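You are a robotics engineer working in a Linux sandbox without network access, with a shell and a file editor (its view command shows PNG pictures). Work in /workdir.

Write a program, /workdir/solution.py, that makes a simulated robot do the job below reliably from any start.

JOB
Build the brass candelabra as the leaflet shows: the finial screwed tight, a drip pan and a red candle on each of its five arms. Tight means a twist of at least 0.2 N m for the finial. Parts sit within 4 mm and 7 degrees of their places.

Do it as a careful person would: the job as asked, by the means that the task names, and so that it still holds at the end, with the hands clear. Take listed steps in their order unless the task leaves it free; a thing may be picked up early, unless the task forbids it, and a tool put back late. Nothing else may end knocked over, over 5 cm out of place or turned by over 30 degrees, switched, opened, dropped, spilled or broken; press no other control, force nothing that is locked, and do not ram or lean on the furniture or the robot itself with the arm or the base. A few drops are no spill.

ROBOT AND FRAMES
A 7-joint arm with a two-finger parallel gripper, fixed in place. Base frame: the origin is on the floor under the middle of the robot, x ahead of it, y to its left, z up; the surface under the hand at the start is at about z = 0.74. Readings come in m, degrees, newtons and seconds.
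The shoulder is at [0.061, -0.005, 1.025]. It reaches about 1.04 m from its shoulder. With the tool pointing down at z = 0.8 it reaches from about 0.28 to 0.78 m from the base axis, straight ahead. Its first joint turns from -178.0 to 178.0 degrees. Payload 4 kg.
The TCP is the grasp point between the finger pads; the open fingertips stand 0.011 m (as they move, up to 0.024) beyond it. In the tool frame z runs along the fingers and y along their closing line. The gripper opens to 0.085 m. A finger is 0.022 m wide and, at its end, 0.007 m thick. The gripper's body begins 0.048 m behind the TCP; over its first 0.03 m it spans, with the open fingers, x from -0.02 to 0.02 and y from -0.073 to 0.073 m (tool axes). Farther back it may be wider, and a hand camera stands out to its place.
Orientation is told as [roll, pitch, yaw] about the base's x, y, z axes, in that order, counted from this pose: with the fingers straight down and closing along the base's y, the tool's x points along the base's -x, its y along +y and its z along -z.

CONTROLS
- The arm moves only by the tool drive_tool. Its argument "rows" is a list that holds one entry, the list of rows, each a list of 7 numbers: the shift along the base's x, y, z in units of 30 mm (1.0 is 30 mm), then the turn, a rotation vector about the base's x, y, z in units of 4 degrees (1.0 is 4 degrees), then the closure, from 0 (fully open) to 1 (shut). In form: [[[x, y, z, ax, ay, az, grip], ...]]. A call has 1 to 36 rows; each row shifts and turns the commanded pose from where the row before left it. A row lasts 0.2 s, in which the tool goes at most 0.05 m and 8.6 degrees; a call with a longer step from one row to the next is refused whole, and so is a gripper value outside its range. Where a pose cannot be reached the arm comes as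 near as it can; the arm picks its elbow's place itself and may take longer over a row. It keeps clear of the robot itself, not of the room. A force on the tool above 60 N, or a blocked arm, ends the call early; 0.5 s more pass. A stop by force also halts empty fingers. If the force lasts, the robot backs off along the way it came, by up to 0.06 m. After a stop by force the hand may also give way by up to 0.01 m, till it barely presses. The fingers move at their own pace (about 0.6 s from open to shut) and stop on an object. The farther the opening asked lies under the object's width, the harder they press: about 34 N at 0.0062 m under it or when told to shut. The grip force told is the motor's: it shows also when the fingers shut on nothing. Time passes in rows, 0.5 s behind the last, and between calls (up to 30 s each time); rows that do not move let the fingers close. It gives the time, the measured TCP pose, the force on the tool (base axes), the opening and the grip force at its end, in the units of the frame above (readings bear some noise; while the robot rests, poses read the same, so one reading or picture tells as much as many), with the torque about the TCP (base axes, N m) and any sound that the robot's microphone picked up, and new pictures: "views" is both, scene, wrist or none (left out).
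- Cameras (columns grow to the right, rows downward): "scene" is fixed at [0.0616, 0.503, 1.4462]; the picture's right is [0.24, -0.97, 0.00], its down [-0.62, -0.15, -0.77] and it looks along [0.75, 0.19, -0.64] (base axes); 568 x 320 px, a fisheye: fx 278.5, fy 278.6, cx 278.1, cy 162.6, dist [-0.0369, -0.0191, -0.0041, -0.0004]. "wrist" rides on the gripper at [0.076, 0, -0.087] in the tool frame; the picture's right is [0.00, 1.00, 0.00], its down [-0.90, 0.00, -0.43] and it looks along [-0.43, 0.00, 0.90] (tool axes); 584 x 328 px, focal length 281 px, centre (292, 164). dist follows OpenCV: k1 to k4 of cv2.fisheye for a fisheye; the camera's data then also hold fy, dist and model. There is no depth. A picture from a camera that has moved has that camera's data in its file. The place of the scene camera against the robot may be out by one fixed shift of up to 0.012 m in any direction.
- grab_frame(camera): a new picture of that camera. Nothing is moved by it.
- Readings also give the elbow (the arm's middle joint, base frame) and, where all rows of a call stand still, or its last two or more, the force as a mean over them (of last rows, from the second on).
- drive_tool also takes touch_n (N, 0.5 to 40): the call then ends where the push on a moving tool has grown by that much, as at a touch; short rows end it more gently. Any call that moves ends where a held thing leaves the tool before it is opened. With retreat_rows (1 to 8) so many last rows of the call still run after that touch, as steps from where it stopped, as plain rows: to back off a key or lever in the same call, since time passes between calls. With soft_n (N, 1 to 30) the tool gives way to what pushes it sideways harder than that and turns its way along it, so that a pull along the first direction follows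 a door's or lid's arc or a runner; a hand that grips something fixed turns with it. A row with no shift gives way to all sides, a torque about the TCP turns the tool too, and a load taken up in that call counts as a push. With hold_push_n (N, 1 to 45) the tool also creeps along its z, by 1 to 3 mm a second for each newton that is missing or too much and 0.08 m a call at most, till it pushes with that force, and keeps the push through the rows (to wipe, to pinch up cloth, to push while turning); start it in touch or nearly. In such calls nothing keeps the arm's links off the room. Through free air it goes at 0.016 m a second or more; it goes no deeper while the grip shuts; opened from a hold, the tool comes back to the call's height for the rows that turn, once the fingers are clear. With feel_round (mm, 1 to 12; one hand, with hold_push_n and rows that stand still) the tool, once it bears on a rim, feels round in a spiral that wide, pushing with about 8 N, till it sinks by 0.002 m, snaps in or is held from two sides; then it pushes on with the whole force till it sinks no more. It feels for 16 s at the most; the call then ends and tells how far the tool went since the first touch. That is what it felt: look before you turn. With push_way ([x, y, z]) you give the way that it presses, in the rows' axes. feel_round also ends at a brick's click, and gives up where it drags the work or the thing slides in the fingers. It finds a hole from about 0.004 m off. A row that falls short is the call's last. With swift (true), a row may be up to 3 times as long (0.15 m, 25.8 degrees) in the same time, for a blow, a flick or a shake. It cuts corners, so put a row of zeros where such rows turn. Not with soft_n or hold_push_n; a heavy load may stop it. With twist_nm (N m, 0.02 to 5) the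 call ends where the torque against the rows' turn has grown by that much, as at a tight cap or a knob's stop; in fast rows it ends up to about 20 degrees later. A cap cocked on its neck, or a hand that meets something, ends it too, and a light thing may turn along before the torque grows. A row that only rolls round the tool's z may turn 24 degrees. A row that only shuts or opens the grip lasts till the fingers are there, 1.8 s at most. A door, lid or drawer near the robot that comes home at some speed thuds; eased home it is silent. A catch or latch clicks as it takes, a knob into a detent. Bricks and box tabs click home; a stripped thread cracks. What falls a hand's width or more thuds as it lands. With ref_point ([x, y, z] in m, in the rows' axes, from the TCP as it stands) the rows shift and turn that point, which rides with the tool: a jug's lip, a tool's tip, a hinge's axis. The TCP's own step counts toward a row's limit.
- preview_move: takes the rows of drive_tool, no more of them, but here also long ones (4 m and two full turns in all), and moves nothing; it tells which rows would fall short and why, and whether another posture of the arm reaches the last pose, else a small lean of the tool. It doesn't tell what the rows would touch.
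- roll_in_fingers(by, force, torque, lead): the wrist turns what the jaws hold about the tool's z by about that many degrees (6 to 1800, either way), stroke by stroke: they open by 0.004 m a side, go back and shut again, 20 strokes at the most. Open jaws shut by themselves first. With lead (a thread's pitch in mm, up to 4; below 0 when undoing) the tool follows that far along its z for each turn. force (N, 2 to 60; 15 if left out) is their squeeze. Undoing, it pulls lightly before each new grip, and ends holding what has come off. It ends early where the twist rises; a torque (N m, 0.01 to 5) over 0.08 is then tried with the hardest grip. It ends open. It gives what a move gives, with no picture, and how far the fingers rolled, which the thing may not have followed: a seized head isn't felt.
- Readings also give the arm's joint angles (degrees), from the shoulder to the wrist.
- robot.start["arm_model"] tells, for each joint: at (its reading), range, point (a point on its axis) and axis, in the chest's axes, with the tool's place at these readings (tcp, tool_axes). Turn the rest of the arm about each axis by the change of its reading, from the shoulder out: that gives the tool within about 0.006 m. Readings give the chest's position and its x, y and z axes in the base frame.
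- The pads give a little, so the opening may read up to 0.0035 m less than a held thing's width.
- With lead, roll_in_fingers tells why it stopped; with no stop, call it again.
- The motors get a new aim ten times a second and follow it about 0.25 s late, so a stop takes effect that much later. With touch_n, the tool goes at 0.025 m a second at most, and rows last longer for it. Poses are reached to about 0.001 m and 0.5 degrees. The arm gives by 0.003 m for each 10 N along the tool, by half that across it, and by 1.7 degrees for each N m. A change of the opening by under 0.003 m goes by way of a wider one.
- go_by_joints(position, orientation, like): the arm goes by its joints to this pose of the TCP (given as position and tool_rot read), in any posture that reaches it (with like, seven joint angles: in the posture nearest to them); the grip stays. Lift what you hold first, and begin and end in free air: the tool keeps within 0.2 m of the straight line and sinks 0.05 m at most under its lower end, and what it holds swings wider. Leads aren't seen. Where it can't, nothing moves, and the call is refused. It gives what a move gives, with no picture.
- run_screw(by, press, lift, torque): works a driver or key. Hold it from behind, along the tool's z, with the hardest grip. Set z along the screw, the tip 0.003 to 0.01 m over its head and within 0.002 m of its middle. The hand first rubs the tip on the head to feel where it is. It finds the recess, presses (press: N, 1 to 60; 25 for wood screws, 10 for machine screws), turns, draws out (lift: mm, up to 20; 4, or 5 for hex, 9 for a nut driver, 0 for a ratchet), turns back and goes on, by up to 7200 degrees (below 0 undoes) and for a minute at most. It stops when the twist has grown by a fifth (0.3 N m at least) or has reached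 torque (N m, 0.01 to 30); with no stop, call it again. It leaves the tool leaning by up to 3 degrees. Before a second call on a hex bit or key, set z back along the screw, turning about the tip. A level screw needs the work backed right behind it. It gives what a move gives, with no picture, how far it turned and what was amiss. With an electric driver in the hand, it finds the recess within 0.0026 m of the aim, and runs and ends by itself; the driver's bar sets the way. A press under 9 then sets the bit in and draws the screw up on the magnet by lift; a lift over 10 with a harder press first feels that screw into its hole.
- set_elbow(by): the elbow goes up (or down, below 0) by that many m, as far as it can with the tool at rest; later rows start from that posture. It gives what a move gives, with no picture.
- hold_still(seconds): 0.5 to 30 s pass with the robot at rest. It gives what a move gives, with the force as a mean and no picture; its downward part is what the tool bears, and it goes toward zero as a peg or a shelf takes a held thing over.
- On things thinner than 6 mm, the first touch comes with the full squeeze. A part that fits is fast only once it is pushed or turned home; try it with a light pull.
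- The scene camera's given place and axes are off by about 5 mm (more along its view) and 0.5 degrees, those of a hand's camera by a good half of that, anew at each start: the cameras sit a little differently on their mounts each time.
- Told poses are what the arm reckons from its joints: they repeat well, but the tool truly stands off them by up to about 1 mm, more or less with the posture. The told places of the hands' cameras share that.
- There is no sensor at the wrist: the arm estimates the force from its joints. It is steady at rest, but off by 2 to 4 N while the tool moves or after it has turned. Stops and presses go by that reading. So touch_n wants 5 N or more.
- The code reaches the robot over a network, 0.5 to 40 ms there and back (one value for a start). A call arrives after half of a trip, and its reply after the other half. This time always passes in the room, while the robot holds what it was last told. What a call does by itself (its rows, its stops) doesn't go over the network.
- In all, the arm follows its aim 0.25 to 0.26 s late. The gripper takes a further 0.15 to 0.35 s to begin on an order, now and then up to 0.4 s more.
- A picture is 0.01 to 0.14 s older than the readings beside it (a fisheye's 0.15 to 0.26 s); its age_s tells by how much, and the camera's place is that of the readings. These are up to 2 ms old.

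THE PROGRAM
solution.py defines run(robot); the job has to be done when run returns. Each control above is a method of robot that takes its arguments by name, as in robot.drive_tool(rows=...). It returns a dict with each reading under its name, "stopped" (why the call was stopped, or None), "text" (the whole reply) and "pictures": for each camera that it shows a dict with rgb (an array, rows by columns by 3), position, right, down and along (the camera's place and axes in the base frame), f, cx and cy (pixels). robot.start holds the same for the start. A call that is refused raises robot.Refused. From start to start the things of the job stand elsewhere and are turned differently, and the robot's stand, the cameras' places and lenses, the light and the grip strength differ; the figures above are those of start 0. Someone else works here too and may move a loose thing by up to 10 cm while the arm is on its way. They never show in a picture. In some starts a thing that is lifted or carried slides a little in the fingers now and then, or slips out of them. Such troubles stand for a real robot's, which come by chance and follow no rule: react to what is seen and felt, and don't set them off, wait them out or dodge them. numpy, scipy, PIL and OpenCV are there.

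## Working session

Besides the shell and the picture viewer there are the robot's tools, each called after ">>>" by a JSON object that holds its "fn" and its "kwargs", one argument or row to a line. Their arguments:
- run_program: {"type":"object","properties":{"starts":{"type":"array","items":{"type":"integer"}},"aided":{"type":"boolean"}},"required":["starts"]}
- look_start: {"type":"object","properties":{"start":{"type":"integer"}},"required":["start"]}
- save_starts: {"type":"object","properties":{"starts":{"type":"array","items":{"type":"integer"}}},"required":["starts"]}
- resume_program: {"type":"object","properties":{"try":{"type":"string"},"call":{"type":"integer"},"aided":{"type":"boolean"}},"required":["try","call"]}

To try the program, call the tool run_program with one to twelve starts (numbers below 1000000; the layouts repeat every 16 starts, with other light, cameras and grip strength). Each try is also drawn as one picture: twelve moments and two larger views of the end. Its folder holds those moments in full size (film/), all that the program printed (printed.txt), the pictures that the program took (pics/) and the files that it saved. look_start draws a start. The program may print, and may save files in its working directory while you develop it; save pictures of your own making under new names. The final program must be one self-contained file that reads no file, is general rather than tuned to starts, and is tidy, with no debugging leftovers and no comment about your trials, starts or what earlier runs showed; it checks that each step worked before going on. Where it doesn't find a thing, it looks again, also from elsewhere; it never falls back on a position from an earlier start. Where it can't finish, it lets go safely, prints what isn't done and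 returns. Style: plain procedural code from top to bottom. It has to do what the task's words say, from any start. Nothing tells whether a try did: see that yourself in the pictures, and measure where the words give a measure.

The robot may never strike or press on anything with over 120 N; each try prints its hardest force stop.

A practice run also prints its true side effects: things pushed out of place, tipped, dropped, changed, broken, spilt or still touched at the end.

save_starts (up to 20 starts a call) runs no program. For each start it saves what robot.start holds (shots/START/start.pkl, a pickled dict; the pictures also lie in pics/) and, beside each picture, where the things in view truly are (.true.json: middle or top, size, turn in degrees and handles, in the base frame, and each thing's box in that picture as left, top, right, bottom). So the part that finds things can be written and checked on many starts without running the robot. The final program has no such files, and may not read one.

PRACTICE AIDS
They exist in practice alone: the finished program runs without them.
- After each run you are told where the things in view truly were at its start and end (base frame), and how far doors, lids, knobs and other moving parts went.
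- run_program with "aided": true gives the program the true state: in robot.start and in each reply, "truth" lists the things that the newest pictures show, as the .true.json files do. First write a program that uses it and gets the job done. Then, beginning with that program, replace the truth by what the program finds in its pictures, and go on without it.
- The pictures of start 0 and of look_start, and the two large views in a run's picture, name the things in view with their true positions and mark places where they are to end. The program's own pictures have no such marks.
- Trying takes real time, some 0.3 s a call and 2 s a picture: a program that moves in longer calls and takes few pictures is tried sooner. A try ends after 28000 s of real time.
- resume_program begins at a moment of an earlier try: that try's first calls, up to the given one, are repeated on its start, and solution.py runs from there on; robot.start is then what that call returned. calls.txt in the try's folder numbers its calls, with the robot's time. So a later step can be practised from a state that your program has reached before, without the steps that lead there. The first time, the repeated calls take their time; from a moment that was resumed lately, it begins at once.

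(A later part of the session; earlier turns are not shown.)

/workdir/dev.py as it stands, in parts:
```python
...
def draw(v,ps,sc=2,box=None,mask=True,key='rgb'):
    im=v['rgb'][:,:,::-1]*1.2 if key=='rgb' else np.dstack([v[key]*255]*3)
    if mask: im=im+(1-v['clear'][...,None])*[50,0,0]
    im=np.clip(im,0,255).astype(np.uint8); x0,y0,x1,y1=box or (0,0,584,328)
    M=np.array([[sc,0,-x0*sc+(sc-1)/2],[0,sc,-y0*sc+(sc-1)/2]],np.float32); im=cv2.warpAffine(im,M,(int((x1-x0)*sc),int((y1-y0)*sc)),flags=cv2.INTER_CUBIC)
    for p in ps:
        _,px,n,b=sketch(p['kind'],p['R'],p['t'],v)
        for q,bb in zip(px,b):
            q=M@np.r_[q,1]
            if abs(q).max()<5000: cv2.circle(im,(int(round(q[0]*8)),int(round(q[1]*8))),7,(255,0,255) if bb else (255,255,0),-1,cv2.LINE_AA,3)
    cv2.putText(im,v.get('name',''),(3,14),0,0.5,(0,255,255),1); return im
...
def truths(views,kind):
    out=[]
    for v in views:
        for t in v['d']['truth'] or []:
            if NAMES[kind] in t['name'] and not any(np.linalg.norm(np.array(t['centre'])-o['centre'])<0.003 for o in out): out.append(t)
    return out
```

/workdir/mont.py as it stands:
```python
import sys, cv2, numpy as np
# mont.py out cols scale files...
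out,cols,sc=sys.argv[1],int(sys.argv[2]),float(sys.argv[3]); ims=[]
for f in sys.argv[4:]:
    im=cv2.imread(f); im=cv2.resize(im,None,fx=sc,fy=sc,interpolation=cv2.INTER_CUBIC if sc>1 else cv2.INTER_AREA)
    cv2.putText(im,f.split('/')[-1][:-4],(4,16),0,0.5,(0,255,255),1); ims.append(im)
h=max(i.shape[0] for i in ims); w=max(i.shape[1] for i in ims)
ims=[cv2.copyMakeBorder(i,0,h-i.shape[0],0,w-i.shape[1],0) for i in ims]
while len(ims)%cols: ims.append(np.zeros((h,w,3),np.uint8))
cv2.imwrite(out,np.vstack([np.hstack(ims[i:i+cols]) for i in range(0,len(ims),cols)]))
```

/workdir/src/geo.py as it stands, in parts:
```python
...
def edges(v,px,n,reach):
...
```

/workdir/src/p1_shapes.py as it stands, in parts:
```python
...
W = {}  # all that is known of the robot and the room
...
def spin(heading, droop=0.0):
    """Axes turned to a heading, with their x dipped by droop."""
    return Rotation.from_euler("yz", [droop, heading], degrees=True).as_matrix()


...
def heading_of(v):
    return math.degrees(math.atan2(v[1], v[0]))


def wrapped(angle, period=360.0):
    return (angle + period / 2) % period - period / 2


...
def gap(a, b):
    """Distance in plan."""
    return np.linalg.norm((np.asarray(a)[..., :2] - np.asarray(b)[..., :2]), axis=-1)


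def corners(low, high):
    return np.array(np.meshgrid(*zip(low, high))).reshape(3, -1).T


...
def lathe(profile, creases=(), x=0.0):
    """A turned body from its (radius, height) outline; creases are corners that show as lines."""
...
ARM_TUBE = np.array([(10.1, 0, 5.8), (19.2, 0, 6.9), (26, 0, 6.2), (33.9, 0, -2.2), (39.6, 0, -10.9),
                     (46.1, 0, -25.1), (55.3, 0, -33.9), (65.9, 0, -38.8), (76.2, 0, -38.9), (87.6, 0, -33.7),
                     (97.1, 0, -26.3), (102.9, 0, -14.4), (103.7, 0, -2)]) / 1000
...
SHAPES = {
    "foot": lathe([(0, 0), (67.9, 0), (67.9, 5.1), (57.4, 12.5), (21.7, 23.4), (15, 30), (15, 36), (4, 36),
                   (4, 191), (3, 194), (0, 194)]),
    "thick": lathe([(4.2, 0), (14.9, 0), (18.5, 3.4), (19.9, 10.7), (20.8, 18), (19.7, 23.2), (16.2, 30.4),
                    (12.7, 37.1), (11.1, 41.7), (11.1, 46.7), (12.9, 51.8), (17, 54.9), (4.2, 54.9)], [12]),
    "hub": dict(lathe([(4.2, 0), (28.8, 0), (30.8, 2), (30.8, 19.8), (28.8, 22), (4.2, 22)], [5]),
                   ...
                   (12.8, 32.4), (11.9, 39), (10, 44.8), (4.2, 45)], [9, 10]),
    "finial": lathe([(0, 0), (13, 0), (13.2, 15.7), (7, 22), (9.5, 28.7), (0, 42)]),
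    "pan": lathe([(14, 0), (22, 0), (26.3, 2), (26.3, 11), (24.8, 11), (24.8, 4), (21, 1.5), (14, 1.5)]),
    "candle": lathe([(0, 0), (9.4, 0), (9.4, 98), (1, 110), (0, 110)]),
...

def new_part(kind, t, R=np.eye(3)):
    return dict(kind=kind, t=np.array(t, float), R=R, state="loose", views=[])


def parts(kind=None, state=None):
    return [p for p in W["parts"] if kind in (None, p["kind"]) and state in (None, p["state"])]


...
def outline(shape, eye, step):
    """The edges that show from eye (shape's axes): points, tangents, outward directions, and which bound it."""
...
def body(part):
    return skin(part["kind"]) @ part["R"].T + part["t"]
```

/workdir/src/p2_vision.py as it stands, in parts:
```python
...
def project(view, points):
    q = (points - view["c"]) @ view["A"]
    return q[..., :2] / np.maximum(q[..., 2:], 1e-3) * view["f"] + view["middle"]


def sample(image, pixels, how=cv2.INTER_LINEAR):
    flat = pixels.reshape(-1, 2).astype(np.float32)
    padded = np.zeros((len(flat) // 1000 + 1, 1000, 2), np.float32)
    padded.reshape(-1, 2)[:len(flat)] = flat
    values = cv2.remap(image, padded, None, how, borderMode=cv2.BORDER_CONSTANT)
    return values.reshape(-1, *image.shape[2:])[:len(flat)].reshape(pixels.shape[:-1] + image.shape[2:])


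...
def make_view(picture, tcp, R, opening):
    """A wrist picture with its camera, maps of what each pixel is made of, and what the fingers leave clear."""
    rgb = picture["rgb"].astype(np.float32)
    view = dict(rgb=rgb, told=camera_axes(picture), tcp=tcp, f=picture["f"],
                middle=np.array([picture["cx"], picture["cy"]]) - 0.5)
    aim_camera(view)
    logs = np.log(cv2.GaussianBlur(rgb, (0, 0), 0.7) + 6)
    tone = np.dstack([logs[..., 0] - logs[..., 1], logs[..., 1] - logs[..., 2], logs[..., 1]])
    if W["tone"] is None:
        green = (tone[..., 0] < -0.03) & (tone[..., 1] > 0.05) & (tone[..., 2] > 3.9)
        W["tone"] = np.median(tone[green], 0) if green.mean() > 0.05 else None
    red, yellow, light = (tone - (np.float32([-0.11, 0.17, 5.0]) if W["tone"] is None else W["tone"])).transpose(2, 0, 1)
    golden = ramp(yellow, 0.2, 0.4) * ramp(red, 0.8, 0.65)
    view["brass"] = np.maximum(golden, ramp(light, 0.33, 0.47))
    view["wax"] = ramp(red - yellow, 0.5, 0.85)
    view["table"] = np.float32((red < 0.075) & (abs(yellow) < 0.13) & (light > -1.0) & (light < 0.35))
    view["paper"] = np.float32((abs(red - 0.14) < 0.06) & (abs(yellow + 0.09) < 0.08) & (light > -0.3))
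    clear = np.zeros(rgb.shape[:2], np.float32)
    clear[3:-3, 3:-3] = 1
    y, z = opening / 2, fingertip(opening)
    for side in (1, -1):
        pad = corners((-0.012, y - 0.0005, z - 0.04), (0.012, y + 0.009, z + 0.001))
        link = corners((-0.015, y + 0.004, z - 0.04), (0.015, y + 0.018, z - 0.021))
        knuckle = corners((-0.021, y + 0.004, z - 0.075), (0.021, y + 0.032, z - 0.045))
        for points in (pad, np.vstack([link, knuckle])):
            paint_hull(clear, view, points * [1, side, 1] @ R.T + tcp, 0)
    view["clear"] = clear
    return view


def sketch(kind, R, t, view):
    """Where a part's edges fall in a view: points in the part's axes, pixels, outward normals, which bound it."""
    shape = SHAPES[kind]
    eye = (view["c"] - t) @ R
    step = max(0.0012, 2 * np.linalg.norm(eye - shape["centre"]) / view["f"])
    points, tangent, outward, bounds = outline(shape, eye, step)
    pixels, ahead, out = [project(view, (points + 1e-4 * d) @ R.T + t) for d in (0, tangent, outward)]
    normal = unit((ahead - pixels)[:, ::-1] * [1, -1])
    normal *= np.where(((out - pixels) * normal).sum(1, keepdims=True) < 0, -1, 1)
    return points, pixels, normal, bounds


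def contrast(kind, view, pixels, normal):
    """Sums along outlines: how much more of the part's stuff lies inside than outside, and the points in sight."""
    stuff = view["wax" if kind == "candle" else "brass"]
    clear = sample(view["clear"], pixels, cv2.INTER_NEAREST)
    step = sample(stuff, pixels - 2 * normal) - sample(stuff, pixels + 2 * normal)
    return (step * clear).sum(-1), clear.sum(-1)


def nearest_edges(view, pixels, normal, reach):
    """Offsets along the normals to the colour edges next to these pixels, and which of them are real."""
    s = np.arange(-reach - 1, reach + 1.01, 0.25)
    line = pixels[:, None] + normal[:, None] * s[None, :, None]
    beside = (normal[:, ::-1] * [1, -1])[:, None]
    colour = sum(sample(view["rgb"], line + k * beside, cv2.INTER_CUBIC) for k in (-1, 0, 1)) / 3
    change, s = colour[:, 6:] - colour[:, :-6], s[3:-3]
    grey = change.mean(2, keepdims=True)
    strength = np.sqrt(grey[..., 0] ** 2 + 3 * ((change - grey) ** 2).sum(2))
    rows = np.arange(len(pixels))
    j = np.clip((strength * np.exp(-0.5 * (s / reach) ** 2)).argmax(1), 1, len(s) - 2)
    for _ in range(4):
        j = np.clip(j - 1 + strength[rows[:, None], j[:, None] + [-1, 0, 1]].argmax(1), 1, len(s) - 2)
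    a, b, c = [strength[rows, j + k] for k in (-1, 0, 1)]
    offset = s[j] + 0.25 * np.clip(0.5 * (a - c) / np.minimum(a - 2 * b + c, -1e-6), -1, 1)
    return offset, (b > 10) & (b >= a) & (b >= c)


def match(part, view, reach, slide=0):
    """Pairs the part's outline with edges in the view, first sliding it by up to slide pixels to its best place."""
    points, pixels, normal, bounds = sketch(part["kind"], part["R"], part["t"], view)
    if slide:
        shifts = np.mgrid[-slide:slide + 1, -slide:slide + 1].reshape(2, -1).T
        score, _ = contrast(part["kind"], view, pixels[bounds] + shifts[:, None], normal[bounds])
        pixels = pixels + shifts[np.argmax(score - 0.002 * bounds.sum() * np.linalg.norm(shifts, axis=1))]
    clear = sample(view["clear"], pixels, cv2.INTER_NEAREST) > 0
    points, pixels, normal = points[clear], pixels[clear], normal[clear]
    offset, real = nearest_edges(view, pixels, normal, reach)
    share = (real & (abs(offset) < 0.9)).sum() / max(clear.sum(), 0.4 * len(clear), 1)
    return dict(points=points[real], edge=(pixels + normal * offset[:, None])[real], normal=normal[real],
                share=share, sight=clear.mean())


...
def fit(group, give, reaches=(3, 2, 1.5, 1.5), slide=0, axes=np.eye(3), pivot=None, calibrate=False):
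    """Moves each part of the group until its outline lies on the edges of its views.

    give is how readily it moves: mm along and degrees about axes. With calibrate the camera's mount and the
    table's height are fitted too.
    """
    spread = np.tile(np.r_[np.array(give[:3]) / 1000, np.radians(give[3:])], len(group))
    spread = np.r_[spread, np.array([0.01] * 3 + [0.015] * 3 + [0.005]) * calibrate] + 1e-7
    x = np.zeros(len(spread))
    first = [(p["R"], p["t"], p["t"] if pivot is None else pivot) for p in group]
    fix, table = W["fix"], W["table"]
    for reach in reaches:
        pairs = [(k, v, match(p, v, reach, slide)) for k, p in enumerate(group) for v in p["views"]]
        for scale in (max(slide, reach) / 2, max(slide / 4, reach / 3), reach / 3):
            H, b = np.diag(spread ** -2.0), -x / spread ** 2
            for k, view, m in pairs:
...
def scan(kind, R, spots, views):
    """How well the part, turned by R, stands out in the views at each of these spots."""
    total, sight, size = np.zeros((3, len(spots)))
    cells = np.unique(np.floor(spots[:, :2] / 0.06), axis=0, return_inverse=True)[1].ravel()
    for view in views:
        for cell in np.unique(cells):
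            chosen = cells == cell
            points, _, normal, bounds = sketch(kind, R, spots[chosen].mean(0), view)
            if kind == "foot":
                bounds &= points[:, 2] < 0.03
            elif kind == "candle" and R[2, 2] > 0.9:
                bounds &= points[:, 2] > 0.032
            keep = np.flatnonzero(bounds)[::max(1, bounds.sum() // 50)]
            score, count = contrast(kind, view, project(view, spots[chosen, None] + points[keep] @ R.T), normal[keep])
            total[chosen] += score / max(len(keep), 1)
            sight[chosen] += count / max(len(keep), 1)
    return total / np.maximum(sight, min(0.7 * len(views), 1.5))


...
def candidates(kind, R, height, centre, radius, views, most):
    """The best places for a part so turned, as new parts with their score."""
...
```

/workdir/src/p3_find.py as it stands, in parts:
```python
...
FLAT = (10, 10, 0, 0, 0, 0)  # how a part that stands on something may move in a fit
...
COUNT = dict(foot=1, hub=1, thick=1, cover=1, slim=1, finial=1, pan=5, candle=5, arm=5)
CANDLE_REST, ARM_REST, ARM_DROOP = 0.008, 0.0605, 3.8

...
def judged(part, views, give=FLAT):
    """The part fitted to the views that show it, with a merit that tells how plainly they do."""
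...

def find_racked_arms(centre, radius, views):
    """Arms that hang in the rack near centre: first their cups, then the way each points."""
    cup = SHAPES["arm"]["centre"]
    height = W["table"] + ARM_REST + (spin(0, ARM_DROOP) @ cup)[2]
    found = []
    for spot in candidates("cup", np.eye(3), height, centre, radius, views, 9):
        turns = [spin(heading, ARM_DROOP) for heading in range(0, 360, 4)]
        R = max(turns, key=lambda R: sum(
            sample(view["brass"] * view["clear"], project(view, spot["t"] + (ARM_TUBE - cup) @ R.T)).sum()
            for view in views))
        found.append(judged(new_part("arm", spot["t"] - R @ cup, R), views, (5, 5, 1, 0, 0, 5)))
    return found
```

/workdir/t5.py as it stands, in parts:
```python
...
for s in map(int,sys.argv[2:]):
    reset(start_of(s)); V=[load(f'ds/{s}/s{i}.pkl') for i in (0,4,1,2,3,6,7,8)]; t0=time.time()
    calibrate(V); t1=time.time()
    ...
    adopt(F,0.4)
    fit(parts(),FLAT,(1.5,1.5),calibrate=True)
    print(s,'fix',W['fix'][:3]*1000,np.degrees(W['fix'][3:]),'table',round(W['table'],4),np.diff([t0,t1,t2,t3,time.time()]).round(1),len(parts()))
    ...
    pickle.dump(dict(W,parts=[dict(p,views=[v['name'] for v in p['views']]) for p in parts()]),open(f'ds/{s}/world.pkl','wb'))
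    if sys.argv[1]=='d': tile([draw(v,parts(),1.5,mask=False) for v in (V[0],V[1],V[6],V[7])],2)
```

View /workdir/v/t.png

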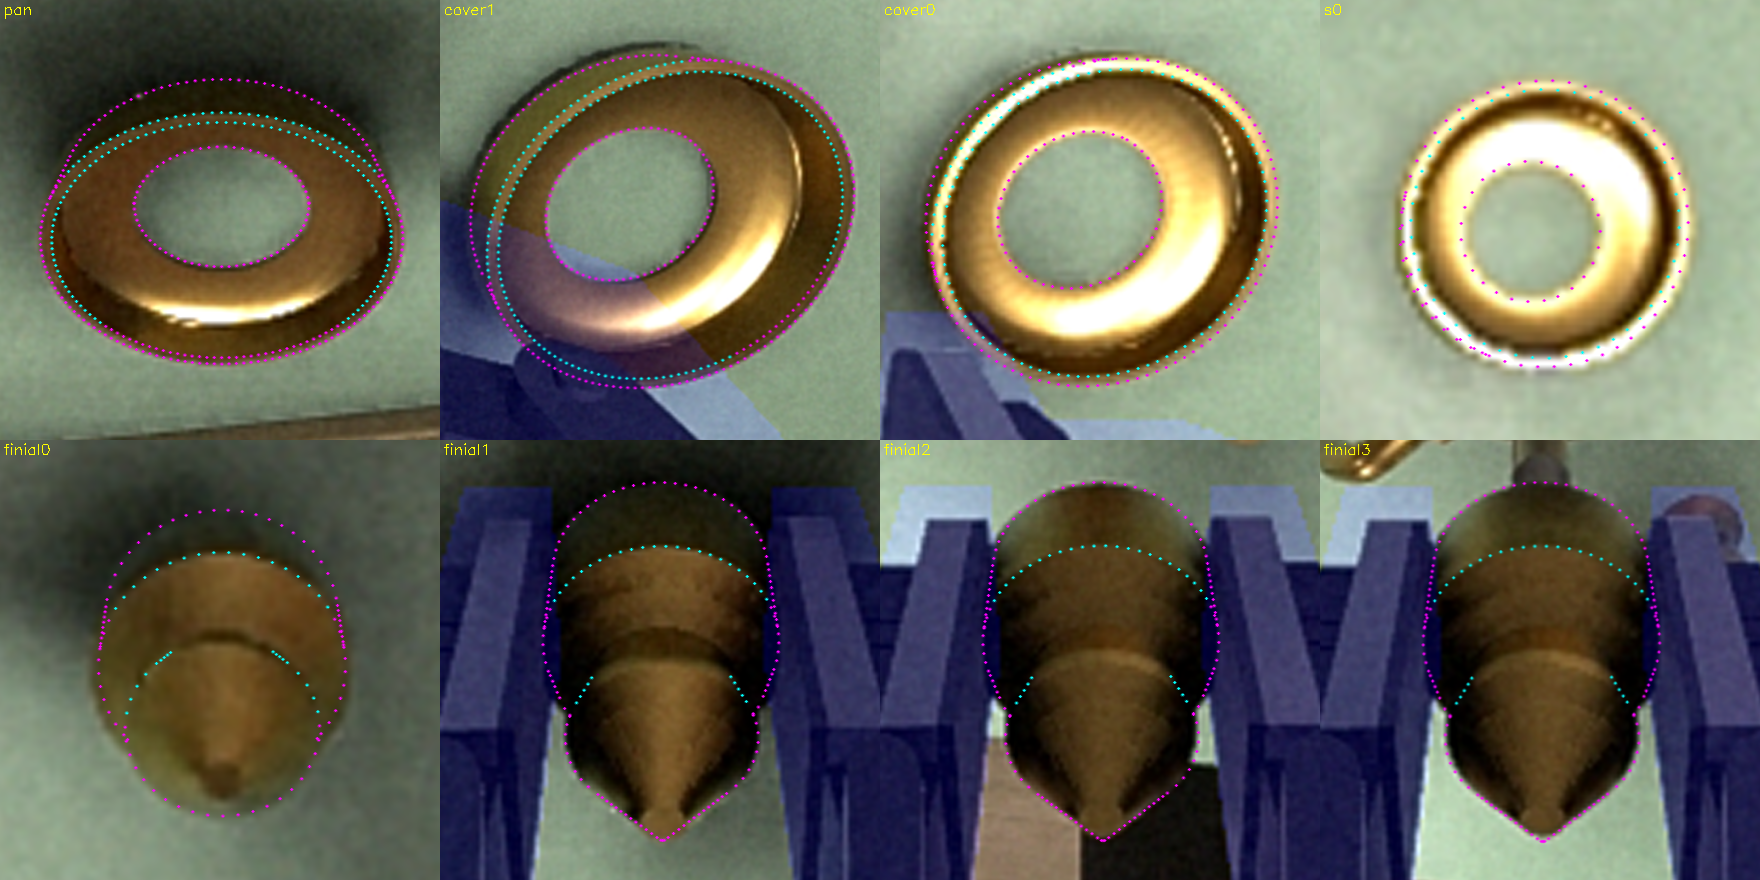

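```bash
cd /workdir; python - <<'E'
s=open('src/p1_shapes.py').read()
s=s.replace('''lathe([(0, 0), (13, 0), (13.2, 15.7), (7, 22), (9.5, 28.7), (0, 42)])''','''lathe([(0, 0), (13, 0), (13.3, 13.4), (11.2, 18.7), (7.8, 22.7), (9.5, 28.4), (0.4, 41), (0, 41)], [2])''')
s=s.replace('''lathe([(14, 0), (22, 0), (26.3, 2), (26.3, 11), (24.8, 11), (24.8, 4), (21, 1.5), (14, 1.5)])''','''lathe([(14.2, 0), (26.6, 0), (28.1, 10.3), (26.3, 10.3), (24.8, 3), (14.2, 1.4)], [2, 3])''')
s=s.replace('''def new_part(kind, t, R=np.eye(3)):
    return dict(kind=kind, t=np.array(t, float), R=R, state="loose", views=[])
''','''def new_part(kind, t, R=np.eye(3)):
    """A loose part; sunk is how far an upright candle stands hidden in its block."""
    sunk = 0.03 if kind == "candle" and R[2, 2] > 0.9 else -1
    return dict(kind=kind, t=np.array(t, float), R=R, state="loose", sunk=sunk, views=[])
''')
open('src/p1_shapes.py','w').write(s)
s=open('src/p2_vision.py').read()
s=s.replace('''def sketch(kind, R, t, view):
    """Where a part's edges fall in a view: points in the part's axes, pixels, outward normals, which bound it."""
    shape = SHAPES[kind]
''','''def sketch(part, view):
    """Where a part's edges fall in a view: points in the part's axes, pixels, outward normals, which bound it."""
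    shape, R, t = SHAPES[part["kind"]], part["R"], part["t"]
''')
s=s.replace('''    points, tangent, outward, bounds = outline(shape, eye, step)
    pixels,''','''    edges = outline(shape, eye, step)
    points, tangent, outward, bounds = [e[edges[0][:, 2] > part["sunk"]] for e in edges]
    pixels,''')
s=s.replace('''sketch(part["kind"], part["R"], part["t"], view)''','''sketch(part, view)''')
s=s.replace('''sketch(kind, R, spots[chosen].mean(0), view)''','''sketch(new_part(kind, spots[chosen].mean(0), R), view)''')
s=s.replace('''            elif kind == "candle" and R[2, 2] > 0.9:
                bounds &= points[:, 2] > 0.032
''','')
s=s.replace('''        link = corners((-0.015, y + 0.004, z - 0.04), (0.015, y + 0.018, z - 0.021))
        knuckle = corners((-0.021, y + 0.004, z - 0.075), (0.021, y + 0.032, z - 0.045))
''','''        link = corners((-0.014, y + 0.004, z - 0.04), (0.014, y + 0.014, z - 0.024))
        knuckle = corners((-0.02, y + 0.004, z - 0.075), (0.02, y + 0.031, z - 0.052))
''')
s=s.replace("+ [0.005]) * calibrate]","+ [0.00015]) * calibrate]")
s=s.replace('''    clear = np.zeros(rgb.shape[:2], np.float32)
''','''    bright = cv2.GaussianBlur(np.log(rgb + 12), (0, 0), 1.0)
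    view["slope"] = [cv2.Sobel(bright, cv2.CV_32F, dx, 1 - dx, scale=1 / 8) for dx in (1, 0)]
    clear = np.zeros(rgb.shape[:2], np.float32)
''')
s=s.replace('''def nearest_edges(''','''def sharpness(view, pixels, normal):
    """Sums along outlines: how plainly an edge of any colours runs there, and the points in sight."""
    clear = sample(view["clear"], pixels, cv2.INTER_NEAREST)
    dx, dy = [sample(image, pixels) for image in view["slope"]]
    across = np.linalg.norm(dx * normal[:, :1] + dy * normal[:, 1:], axis=-1)
    along = np.linalg.norm(dx * normal[:, 1:] - dy * normal[:, :1], axis=-1)
    return (np.tanh(np.maximum(across - along, 0) / 0.1) * clear).sum(-1), clear.sum(-1)


def nearest_edges(''')
s=s.replace('''        score, _ = contrast(part["kind"], view, pixels[bounds] + shifts[:, None], normal[bounds])
        pixels = pixels + shifts[np.argmax(score - 0.002 * bounds.sum() * np.linalg.norm(shifts, axis=1))]
''','''        score = sharpness(view, pixels + shifts[:, None], normal)[0]
        score += 0.5 * contrast(part["kind"], view, pixels[bounds] + shifts[:, None], normal[bounds])[0]
        pixels = pixels + shifts[np.argmax(score - 0.003 * len(pixels) * np.linalg.norm(shifts, axis=1))]
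''')
open('src/p2_vision.py','w').write(s)
s=open('dev.py').read()
s=s.replace("sketch(p['kind'],p['R'],p['t'],v)","sketch(p,v)")
open('dev.py','w').write(s)
s=open('src/p3_find.py').read()
s=s[:s.index('def find_racked_arms')]+'''def find_racked_arms(centre, radius, views):
    """Arms that hang in the rack near centre: first their cups, then the way they point."""
    cup, height = SHAPES["arm"]["centre"], W["table"] + ARM_REST
    found = []
    for spot in candidates("cup", np.eye(3), height + (spin(0, ARM_DROOP) @ cup)[2], centre, radius, views, 8):
        R = max([spin(heading, ARM_DROOP) for heading in range(0, 360, 4)], key=lambda R: sum(
            sample(view["brass"], project(view, spot["t"] + (ARM_TUBE - cup) @ R.T)).sum() for view in views))
        found.append(judged(new_part("arm", spot["t"] - R @ cup, R), views, RACKED))
    if found:
        best = max(found, key=lambda p: p["merit"])
        found += [judged(p, views, RACKED) for p in candidates("arm", best["R"], height, best["t"], 0.22, views, 8)]
    return found


def turn_to_sockets(hub, views):
    """Turns the hub about its axis until its sockets lie on the dark spots of the views."""
    holes = np.array([spin(72 * k) @ (r, y, 0.022) for k in range(5) for r in (0.016, 0.022) for y in (-0.003, 0.003)])
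    hub["R"] = min([hub["R"] @ spin(a) for a in range(-36, 36, 2)], key=lambda R: sum(
        np.log(sample(view["rgb"], project(view, holes @ R.T + hub["t"])) + 10).sum() for view in views))


def is_gone(part, view):
    """Whether the view shows bare table where the part should be."""
    _, pixels, normal, bounds = sketch(part, view)
    inside = (pixels - 2 * normal)[bounds]
    clear = sample(view["clear"], inside, cv2.INTER_NEAREST) > 0
    if clear.mean() < 0.6 or part["kind"] == "foot" and view["c"][2] < part["t"][2] + 0.25:
        return False
    return sample(view["table"], inside[clear]).mean() > 0.55


def cell_of(points):
    return tuple(np.clip(np.round((points[..., :2] - MAP_ORIGIN) / MAP_STEP).astype(int), 0, MAP_CELLS - 1).T)


def disc(radius):
    return cv2.getStructuringElement(cv2.MORPH_ELLIPSE, (2 * round(radius / MAP_STEP) + 1,) * 2)


def map_cells():
    grid = MAP_ORIGIN + MAP_STEP * np.dstack(np.mgrid[:MAP_CELLS, :MAP_CELLS])
    return np.dstack([grid, np.full(grid.shape[:2], W["table"])])


def map_clutter(views):
    """Heights over the table of all that is not a part: holders, the leaflet, other things."""
    cells = map_cells()
    bare, paper = np.zeros((2, MAP_CELLS, MAP_CELLS), np.float32)
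    for view in views:
        pixels = project(view, cells)
        bare += sample(view["table"] * view["clear"], pixels)
        paper += sample(view["paper"] * view["clear"], pixels)
    taken = np.uint8(bare < 0.9)
    for part in parts():
        if part["t"][2] < W["table"] + 0.004:
            taken[gap(cells, part["t"]) < SHAPES[part["kind"]]["profile"][:, 0].max() + 0.006] = 0
    taken = cv2.morphologyEx(taken, cv2.MORPH_OPEN, disc(0.008))
    paper = cv2.morphologyEx(np.uint8(paper > 0.9), cv2.MORPH_CLOSE, disc(0.02)) * taken
    paper = cv2.morphologyEx(paper, cv2.MORPH_OPEN, disc(0.03))
    depth = cv2.distanceTransform(taken, cv2.DIST_L2, 3) * MAP_STEP
    W["clutter"] = np.float32(np.maximum(0.045 * taken, paper * np.minimum(2.4 * depth, 0.26)))
'''
s=s.replace('''BENCH =''','''RACKED = (5, 5, 1, 0, 0, 5)
BENCH =''').replace('''CANDLE_REST, ARM''','''MAP_ORIGIN, MAP_STEP, MAP_CELLS = np.array([-0.25, -0.05]), 0.002, 560
CANDLE_REST, ARM''')
open('src/p3_find.py','w').write(s)
s=open('t5.py').read()
s=s.replace("(0,4,1,2,3,6,7,8)","(1,0,2,3,4,7,6)").replace("    fit(parts(),FLAT","    for h in parts('hub'): turn_to_sockets(h,h['views']); fit([h],(5,5,0,0,0,5)); print('hub',wrapped(heading_of(h['R'][:,0])-truths(V,'hub')[0]['yaw'],72))\n    map_clutter(V); print('gone',[(p['kind'],v['name']) for p in parts() for v in V if is_gone(p,v)])\n    fit(parts(),FLAT")
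s=s.replace("    if sys.argv[1]=='d'","""    im=cv2.cvtColor(np.uint8(np.sqrt(W['clutter']/0.26)*255),cv2.COLOR_GRAY2BGR)
    for p in parts(): im[cell_of(body(p))]=(0,0,255) if p['kind']=='candle' else (0,255,255)
    cv2.imwrite(f'v/map{s}.png',im[::-1,::-1][70:500,50:480])
    if sys.argv[1]=='d'""").replace("V[6],V[7]","V[4],V[5]")
open('t5.py','w').write(s)
E
export OMP_NUM_THREADS=1 OPENBLAS_NUM_THREADS=1; (python t5.py n 0 1 2 3 4 5 6 7 > v/a.txt 2>&1 &  python t5.py n 8 9 10 11 12 13 14 15 > v/b.txt 2>&1; wait); cat v/a.txt v/b.txt | sed 's/ e99.0//g; s/\[//g; s/\]/,/g' | awk '/fix/{print; next} /^hub|^gone/{print; next} {printf "%s |", $0; if ($1=="finial"||$1=="arm") print ""}' | sed 's/  */ /g; s/ n[0-9]//g' | cut -c1-330; python mont.py v/t.png 4 1 $(for i in $(seq 0 15); do echo v/map$i.png; done)
```

```text
hub 0.18407863819946613
gone ,
0 fix -0.58 0.69 -6.07, -0.01 -0.1 0.35, table 0.7399 1.8 7.2 1.3 1. , 21
 foot 0.89 e0.2, rest | hub 0.68 e0.8, rest 0.38 0.32 0.36 | thick 0.90 e0.9, rest 0.53 0.47 0.44 | cover 0.90 e1.1, rest 0.36 0.39 0.43 | slim 0.72 e0.8, rest 0.46 0.42 0.46 | finial 0.85, rest 0.56 0.43 0.38 |
 pan 0.84 e0.7, 0.82, 0.80 e0.6, 0.79 e0.2, 0.78 e0.1, rest 0.36 0.41 | candle 0.83 e93.6, 0.79 e46.3, 0.76 e1.2, 0.70 e0.4, 0.67 e1.0, rest 0.30 | arm 0.86 e1.3, 0.86 e1.0, 0.84 e0.6, 0.83 e46.7, 0.80 e1.4, rest |
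hub 0.4144920011164288
gone ,
1 fix -2.61 -2.16 -4.67, -0.1 -0.13 0.01, table 0.7405 1.4 7.4 1.2 1. , 21
 foot 0.90 e0.5, rest | hub 0.65 e0.3, rest 0.39 0.35 | thick 0.91 e0.4, rest 0.54 0.35 0.42 | cover 0.90 e0.5, rest 0.36 0.35 | slim 0.73 e0.4, rest 0.42 0.55 0.41 | finial 0.82, rest 0.57 0.48 |
 pan 0.88 e1.2, 0.85 e1.4, 0.83, 0.78 e0.8, 0.77 e0.5, rest 0.35 0.38 | candle 0.81 e94.8, 0.78 e47.2, 0.75 e0.7, 0.72 e0.8, 0.69 e0.9, rest 0.33 | arm 0.85 e1.0, 0.85 e1.1, 0.83 e0.6, 0.82 e1.6, 0.80 e46.9, rest |
hub 0.6105711168420811
gone ,
2 fix 1.57 -2.37 0.81, 0.02 -0.06 -0.11, table 0.7395 1.2 6.7 1.3 1.1, 21
 foot 0.77 e0.5, rest | hub 0.56 e0.8, rest | thick 0.83 e0.0, rest 0.46 0.30 0.34 | cover 0.85 e1.2, rest 0.38 | slim 0.67 e0.5, rest 0.48 0.37 0.42 | finial 0.71, rest 0.50 0.40 0.37 |
 pan 0.80 e0.3, 0.79 e0.9, 0.75 e1.0, 0.70 e1.1, 0.61, rest 0.38 0.40 | candle 0.56 e46.6, 0.54 e94.0, 0.53 e1.7, 0.52 e0.5, 0.50 e0.8, rest 0.38 0.43 | arm 0.81 e0.2, 0.80 e1.1, 0.80 e1.1, 0.78 e0.5, 0.73 e46.4, rest 0.31 |
hub 0.4285396444458769
gone ,
3 fix -0.6 1.61 3.36, 0.03 -0.13 0.1 , table 0.7406 1.2 6.8 1.7 1. , 21
 foot 0.85 e1.0, rest | hub 0.66 e0.8, rest 0.37 0.33 0.32 | thick 0.90 e1.4, rest 0.49 0.33 0.46 | cover 0.91 e0.6, rest 0.38 0.31 0.41 | slim 0.79 e0.6, rest 0.51 0.36 0.50 | finial 0.79, rest 0.56 0.39 |
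 pan 0.82 e0.3, 0.79 e1.3, 0.77 e0.5, 0.77 e1.5, 0.68, rest 0.35 0.34 | candle 0.72 e1.6, 0.71 e46.2, 0.71 e93.5, 0.66 e0.5, 0.61 e1.1, rest 0.38 0.30 | arm 0.85 e0.7, 0.84 e1.4, 0.82 e0.5, 0.80 e47.0, 0.80 e1.5, rest |
hub -0.23583539823547994
gone ,
4 fix -1.35 -1.42 -3.28, -0.08 0. -0.19, table 0.7399 1.3 7.9 1.6 1.3, 21
 foot 0.89 e0.4, rest | hub 0.65 e0.5, rest 0.32 0.31 | thick 0.90 e0.3, rest 0.50 0.33 | cover 0.94 e0.5, rest 0.33 0.31 | slim 0.85 e0.4, rest 0.58 0.38 0.43 | finial 0.86, rest 0.53 0.49 0.36 |
 pan 0.84 e0.5, 0.84 e0.7, 0.82, 0.81 e1.1, 0.76 e0.2, rest 0.35 0.37 | candle 0.75 e1.0, 0.73 e1.1, 0.73 e46.0, 0.73 e93.6, 0.69 e0.3, rest 0.42 | arm 0.85 e1.8, 0.84 e1.7, 0.84 e1.5, 0.83 e1.0, 0.82 e46.5, rest |
hub 0.06657838150809425
gone ,
5 fix -2.93 0.36 1.26, -0.12 -0.23 -0. , table 0.7397 1.7 7.4 1.3 1.1, 21
 foot 0.75 e0.7, rest | hub 0.52 e0.3, rest 0.35 | thick 0.82 e0.5, rest 0.50 0.35 0.36 | cover 0.83 e0.5, rest 0.36 0.30 0.34 | slim 0.69 e0.1, rest 0.48 0.34 0.43 | finial 0.67, rest 0.44 0.49 0.41 |
 pan 0.75 e1.3, 0.74 e0.9, 0.71 e1.9, 0.70, 0.68 e1.2, rest 0.37 | candle 0.60 e46.9, 0.58 e94.2, 0.58 e0.7, 0.57 e0.7, 0.57 e1.0, rest | arm 0.80 e1.2, 0.79 e0.7, 0.79 e1.1, 0.79 e0.1, 0.76 e46.6, rest |
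hub -0.20649829365314076
gone ,
6 fix 2.75 -1.35 -2.9 , 0.02 0.14 -0.43, table 0.7403 1.7 8.4 2.1 2.7, 21
 foot 0.88 e0.7, rest | hub 0.59 e0.6, rest | thick 0.93 e0.7, rest 0.52 0.40 0.32 | cover 0.90 e0.6, rest 0.37 0.36 0.37 | slim 0.75 e0.6, rest 0.35 0.42 0.42 | finial 0.81, rest 0.57 0.41 0.38 |
 pan 0.83 e0.5, 0.82 e0.4, 0.81 e80.5, 0.80 e0.5, 0.75 e0.8, rest 0.37 0.36 | candle 0.71 e46.1, 0.71 e92.7, 0.66 e0.6, 0.64 e0.1, 0.64 e0.1, rest | arm 0.83 e0.3, 0.82 e0.4, 0.81 e0.7, 0.81 e46.8, 0.81 e1.0, rest |
hub 0.47691506161986297
gone ,
7 fix -2.19 -1.78 -2.43, -0.06 -0.16 -0. , table 0.7413 2. 7.3 1.8 1. , 21
 foot 0.90 e1.2, rest | hub 0.62 e0.7, rest 0.37 | thick 0.87 e1.4, rest 0.51 0.37 0.41 | cover 0.93 e0.5, rest 0.35 0.34 | slim 0.87 e0.2, rest 0.40 0.45 0.43 | finial 0.82, rest 0.55 0.46 0.39 |
 pan 0.87 e0.8, 0.84, 0.80 e1.5, 0.79 e0.3, 0.79 e0.8, rest 0.32 0.37 | candle 0.84 e93.1, 0.82 e1.4, 0.80 e45.4, 0.80 e1.8, 0.72 e1.0, rest 0.40 0.46 0.42 | arm 0.84 e45.8, 0.83 e0.4, 0.82 e0.4, 0.77 e1.2, 0.75 e0.9, rest |
hub -0.1802559219207467
gone ,
8 fix -1.26 3.36 1.39, -0.3 -0.12 -0.09, table 0.74 1.3 8.4 1.5 0.9, 21
 foot 0.86 e0.9, rest | hub 0.68 e0.6, rest 0.30 | thick 0.82 e0.5, rest 0.47 0.44 0.41 | cover 0.89 e0.5, rest 0.37 0.34 0.32 | slim 0.83 e0.5, rest 0.43 0.39 0.49 | finial 0.78, rest 0.53 0.46 0.53 |
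 pan 0.86 e0.8, 0.78 e1.0, 0.77 e1.6, 0.77, 0.70 e0.7, rest 0.34 | candle 0.76 e94.3, 0.75 e46.9, 0.74 e1.2, 0.73 e0.7, 0.71 e0.9, rest 0.44 0.38 0.35 | arm 0.83 e1.1, 0.82 e0.9, 0.81 e0.9, 0.80 e46.6, 0.75 e0.6, rest |
hub 0.3681019579984266
gone ,
9 fix -2.46 0.57 -0.4 , -0.33 0.33 -0.09, table 0.7411 1.3 7.4 1.8 1. , 21
 foot 0.89 e0.3, rest | hub 0.59 e0.5, rest | thick 0.87 e1.0, rest 0.43 0.41 0.45 | cover 0.91 e1.0, rest 0.35 0.35 0.36 | slim 0.89 e1.3, rest 0.44 0.35 0.37 | finial 0.78, rest 0.57 0.40 0.45 |
 pan 0.84 e1.7, 0.80 e1.3, 0.77 e0.9, 0.77, 0.77 e1.7, rest 0.35 0.38 | candle 0.87 e94.4, 0.84 e47.3, 0.80 e0.6, 0.75 e0.2, 0.73 e0.9, rest 0.46 0.38 | arm 0.86 e0.1, 0.84 e0.3, 0.82 e0.2, 0.81 e0.6, 0.80 e47.2, rest |
hub -0.3230453299186138
gone ,
10 fix 4.07 -1.92 -0.93, 0.01 -0.1 0.07, table 0.7399 1.5 7.1 1.3 1.4, 21
 foot 0.83 e0.3, rest | hub 0.64 e0.8, rest 0.33 0.37 | thick 0.90 e0.4, rest 0.56 0.33 0.41 | cover 0.90 e0.8, rest 0.36 0.46 | slim 0.76 e0.2, rest 0.46 0.46 0.32 | finial 0.74, rest 0.54 0.43 0.33 |
 pan 0.82 e0.5, 0.81 e1.5, 0.80, 0.79 e0.3, 0.75 e0.8, rest 0.36 0.38 | candle 0.71 e94.7, 0.69 e0.4, 0.68 e1.2, 0.67 e46.2, 0.67 e0.5, rest 0.48 | arm 0.86 e1.0, 0.84 e0.5, 0.80 e46.7, 0.80 e0.4, 0.79 e0.8, rest |
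hub -0.03850500824805181
gone ,
11 fix -0.34 -1.42 -4.83, 0.14 -0.29 -0.26, table 0.74 1.8 8.3 1.6 1.1, 21
 foot 0.84 e1.2, rest | hub 0.65 e0.5, rest 0.40 0.31 | thick 0.92 e1.2, rest 0.45 0.37 0.33 | cover 0.91 e1.2, rest 0.34 0.30 | slim 0.69 e1.1, rest 0.37 0.32 0.34 | finial 0.79, rest 0.56 0.43 0.45 |
 pan 0.88 e0.6, 0.83 e0.8, 0.74 e0.5, 0.71, 0.70 e0.6, rest 0.35 0.40 | candle 0.72 e45.9, 0.72 e92.7, 0.67 e1.4, 0.62 e1.0, 0.62 e0.4, rest | arm 0.84 e1.5, 0.81 e1.7, 0.78 e47.0, 0.73 e0.8, 0.73 e1.3, rest |
hub -0.15232071789120027
gone ('foot', 's4'), ('foot', 's6'),
12 fix -1.05 0.82 -2.17, 0.3 0.2 -0.17, table 0.74 1.2 6.8 1.4 1. , 21
 foot 0.84 e0.4, rest | hub 0.63 e0.4, rest 0.32 0.36 | thick 0.89 e0.1, rest 0.53 0.40 0.33 | cover 0.92 e0.2, rest 0.33 0.34 0.32 | slim 0.79 e0.7, rest 0.43 0.43 0.40 | finial 0.72, rest 0.56 0.50 0.46 |
 pan 0.83 e0.7, 0.81 e93.7, 0.81 e0.5, 0.77 e0.8, 0.76 e1.2, rest 0.37 0.35 | candle 0.79 e0.1, 0.76 e47.3, 0.74 e0.9, 0.74 e1.3, 0.68 e0.1, rest 0.41 0.44 0.37 | arm 0.86 e0.5, 0.85 e0.2, 0.82 e0.2, 0.82 e0.8, 0.78 e1.0, rest |
hub -0.5490422820346765
gone ,
13 fix 4.77 -2.13 7.4 , -0.09 -0.4 0.49, table 0.7401 1.3 8.3 2.4 1.2, 21
 foot 0.88 e2.5, rest | hub 0.61 e1.6, rest | thick 0.88 e2.0, rest 0.54 0.50 0.56 | cover 0.93 e1.3, rest 0.34 0.31 0.42 | slim 0.82 e1.9, rest 0.51 0.41 0.48 | finial 0.77, rest 0.58 0.43 0.43 |
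 pan 0.86, 0.84 e2.1, 0.82 e2.1, 0.79 e3.2, 0.76 e2.1, rest 0.37 0.38 | candle 0.85 e48.1, 0.82 e2.2, 0.82 e2.9, 0.80 e2.4, 0.73 e2.1, rest 0.44 | arm 0.86 e1.8, 0.85 e1.2, 0.83 e1.8, 0.79 e1.0, 0.78 e48.3, rest 0.33 |
hub 0.15918847421551163
gone ,
14 fix 0.06 1.79 2.39, 0.17 0.18 0.03, table 0.7419 1.4 6.6 1.9 1.1, 21
 foot 0.86 e0.2, rest | hub 0.58 e0.9, rest 0.36 | thick 0.88 e0.8, rest 0.53 0.34 0.36 | cover 0.89 e1.0, rest 0.33 0.32 | slim 0.85 e0.2, rest 0.48 0.35 0.59 | finial 0.78, rest 0.56 0.40 0.36 |
 pan 0.85, 0.82 e1.3, 0.77 e1.3, 0.72 e0.4, 0.67 e0.8, rest 0.37 0.36 | candle 0.78 e95.2, 0.77 e47.3, 0.68 e0.2, 0.64 e0.5, 0.62 e11.5, rest 0.61 0.31 | arm 0.84 e2.2, 0.80 e47.2, 0.79 e2.0, 0.79 e2.0, 0.73 e1.4, rest |
hub 0.4422481178175701
gone ,
15 fix 0.91 -0.69 -1.3 , 0.04 -0.08 0.02, table 0.7399 1.7 7.4 1.5 1.1, 21
 foot 0.80 e0.1, rest | hub 0.67 e0.7, rest 0.36 0.36 | thick 0.84 e0.9, rest 0.52 0.40 | cover 0.87 e0.5, rest 0.31 0.31 0.31 | slim 0.70 e0.4, rest 0.40 0.41 0.42 | finial 0.72, rest 0.59 0.44 0.44 |
 pan 0.81 e0.8, 0.80 e93.5, 0.72 e0.5, 0.72 e1.5, 0.69 e1.5, rest 0.31 0.35 | candle 0.62 e0.3, 0.59 e46.4, 0.55 e93.5, 0.55 e1.3, 0.55 e1.5, rest 0.36 | arm 0.84 e1.3, 0.82 e0.8, 0.78 e1.2, 0.77 e0.6, 0.75 e46.9, rest |
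```

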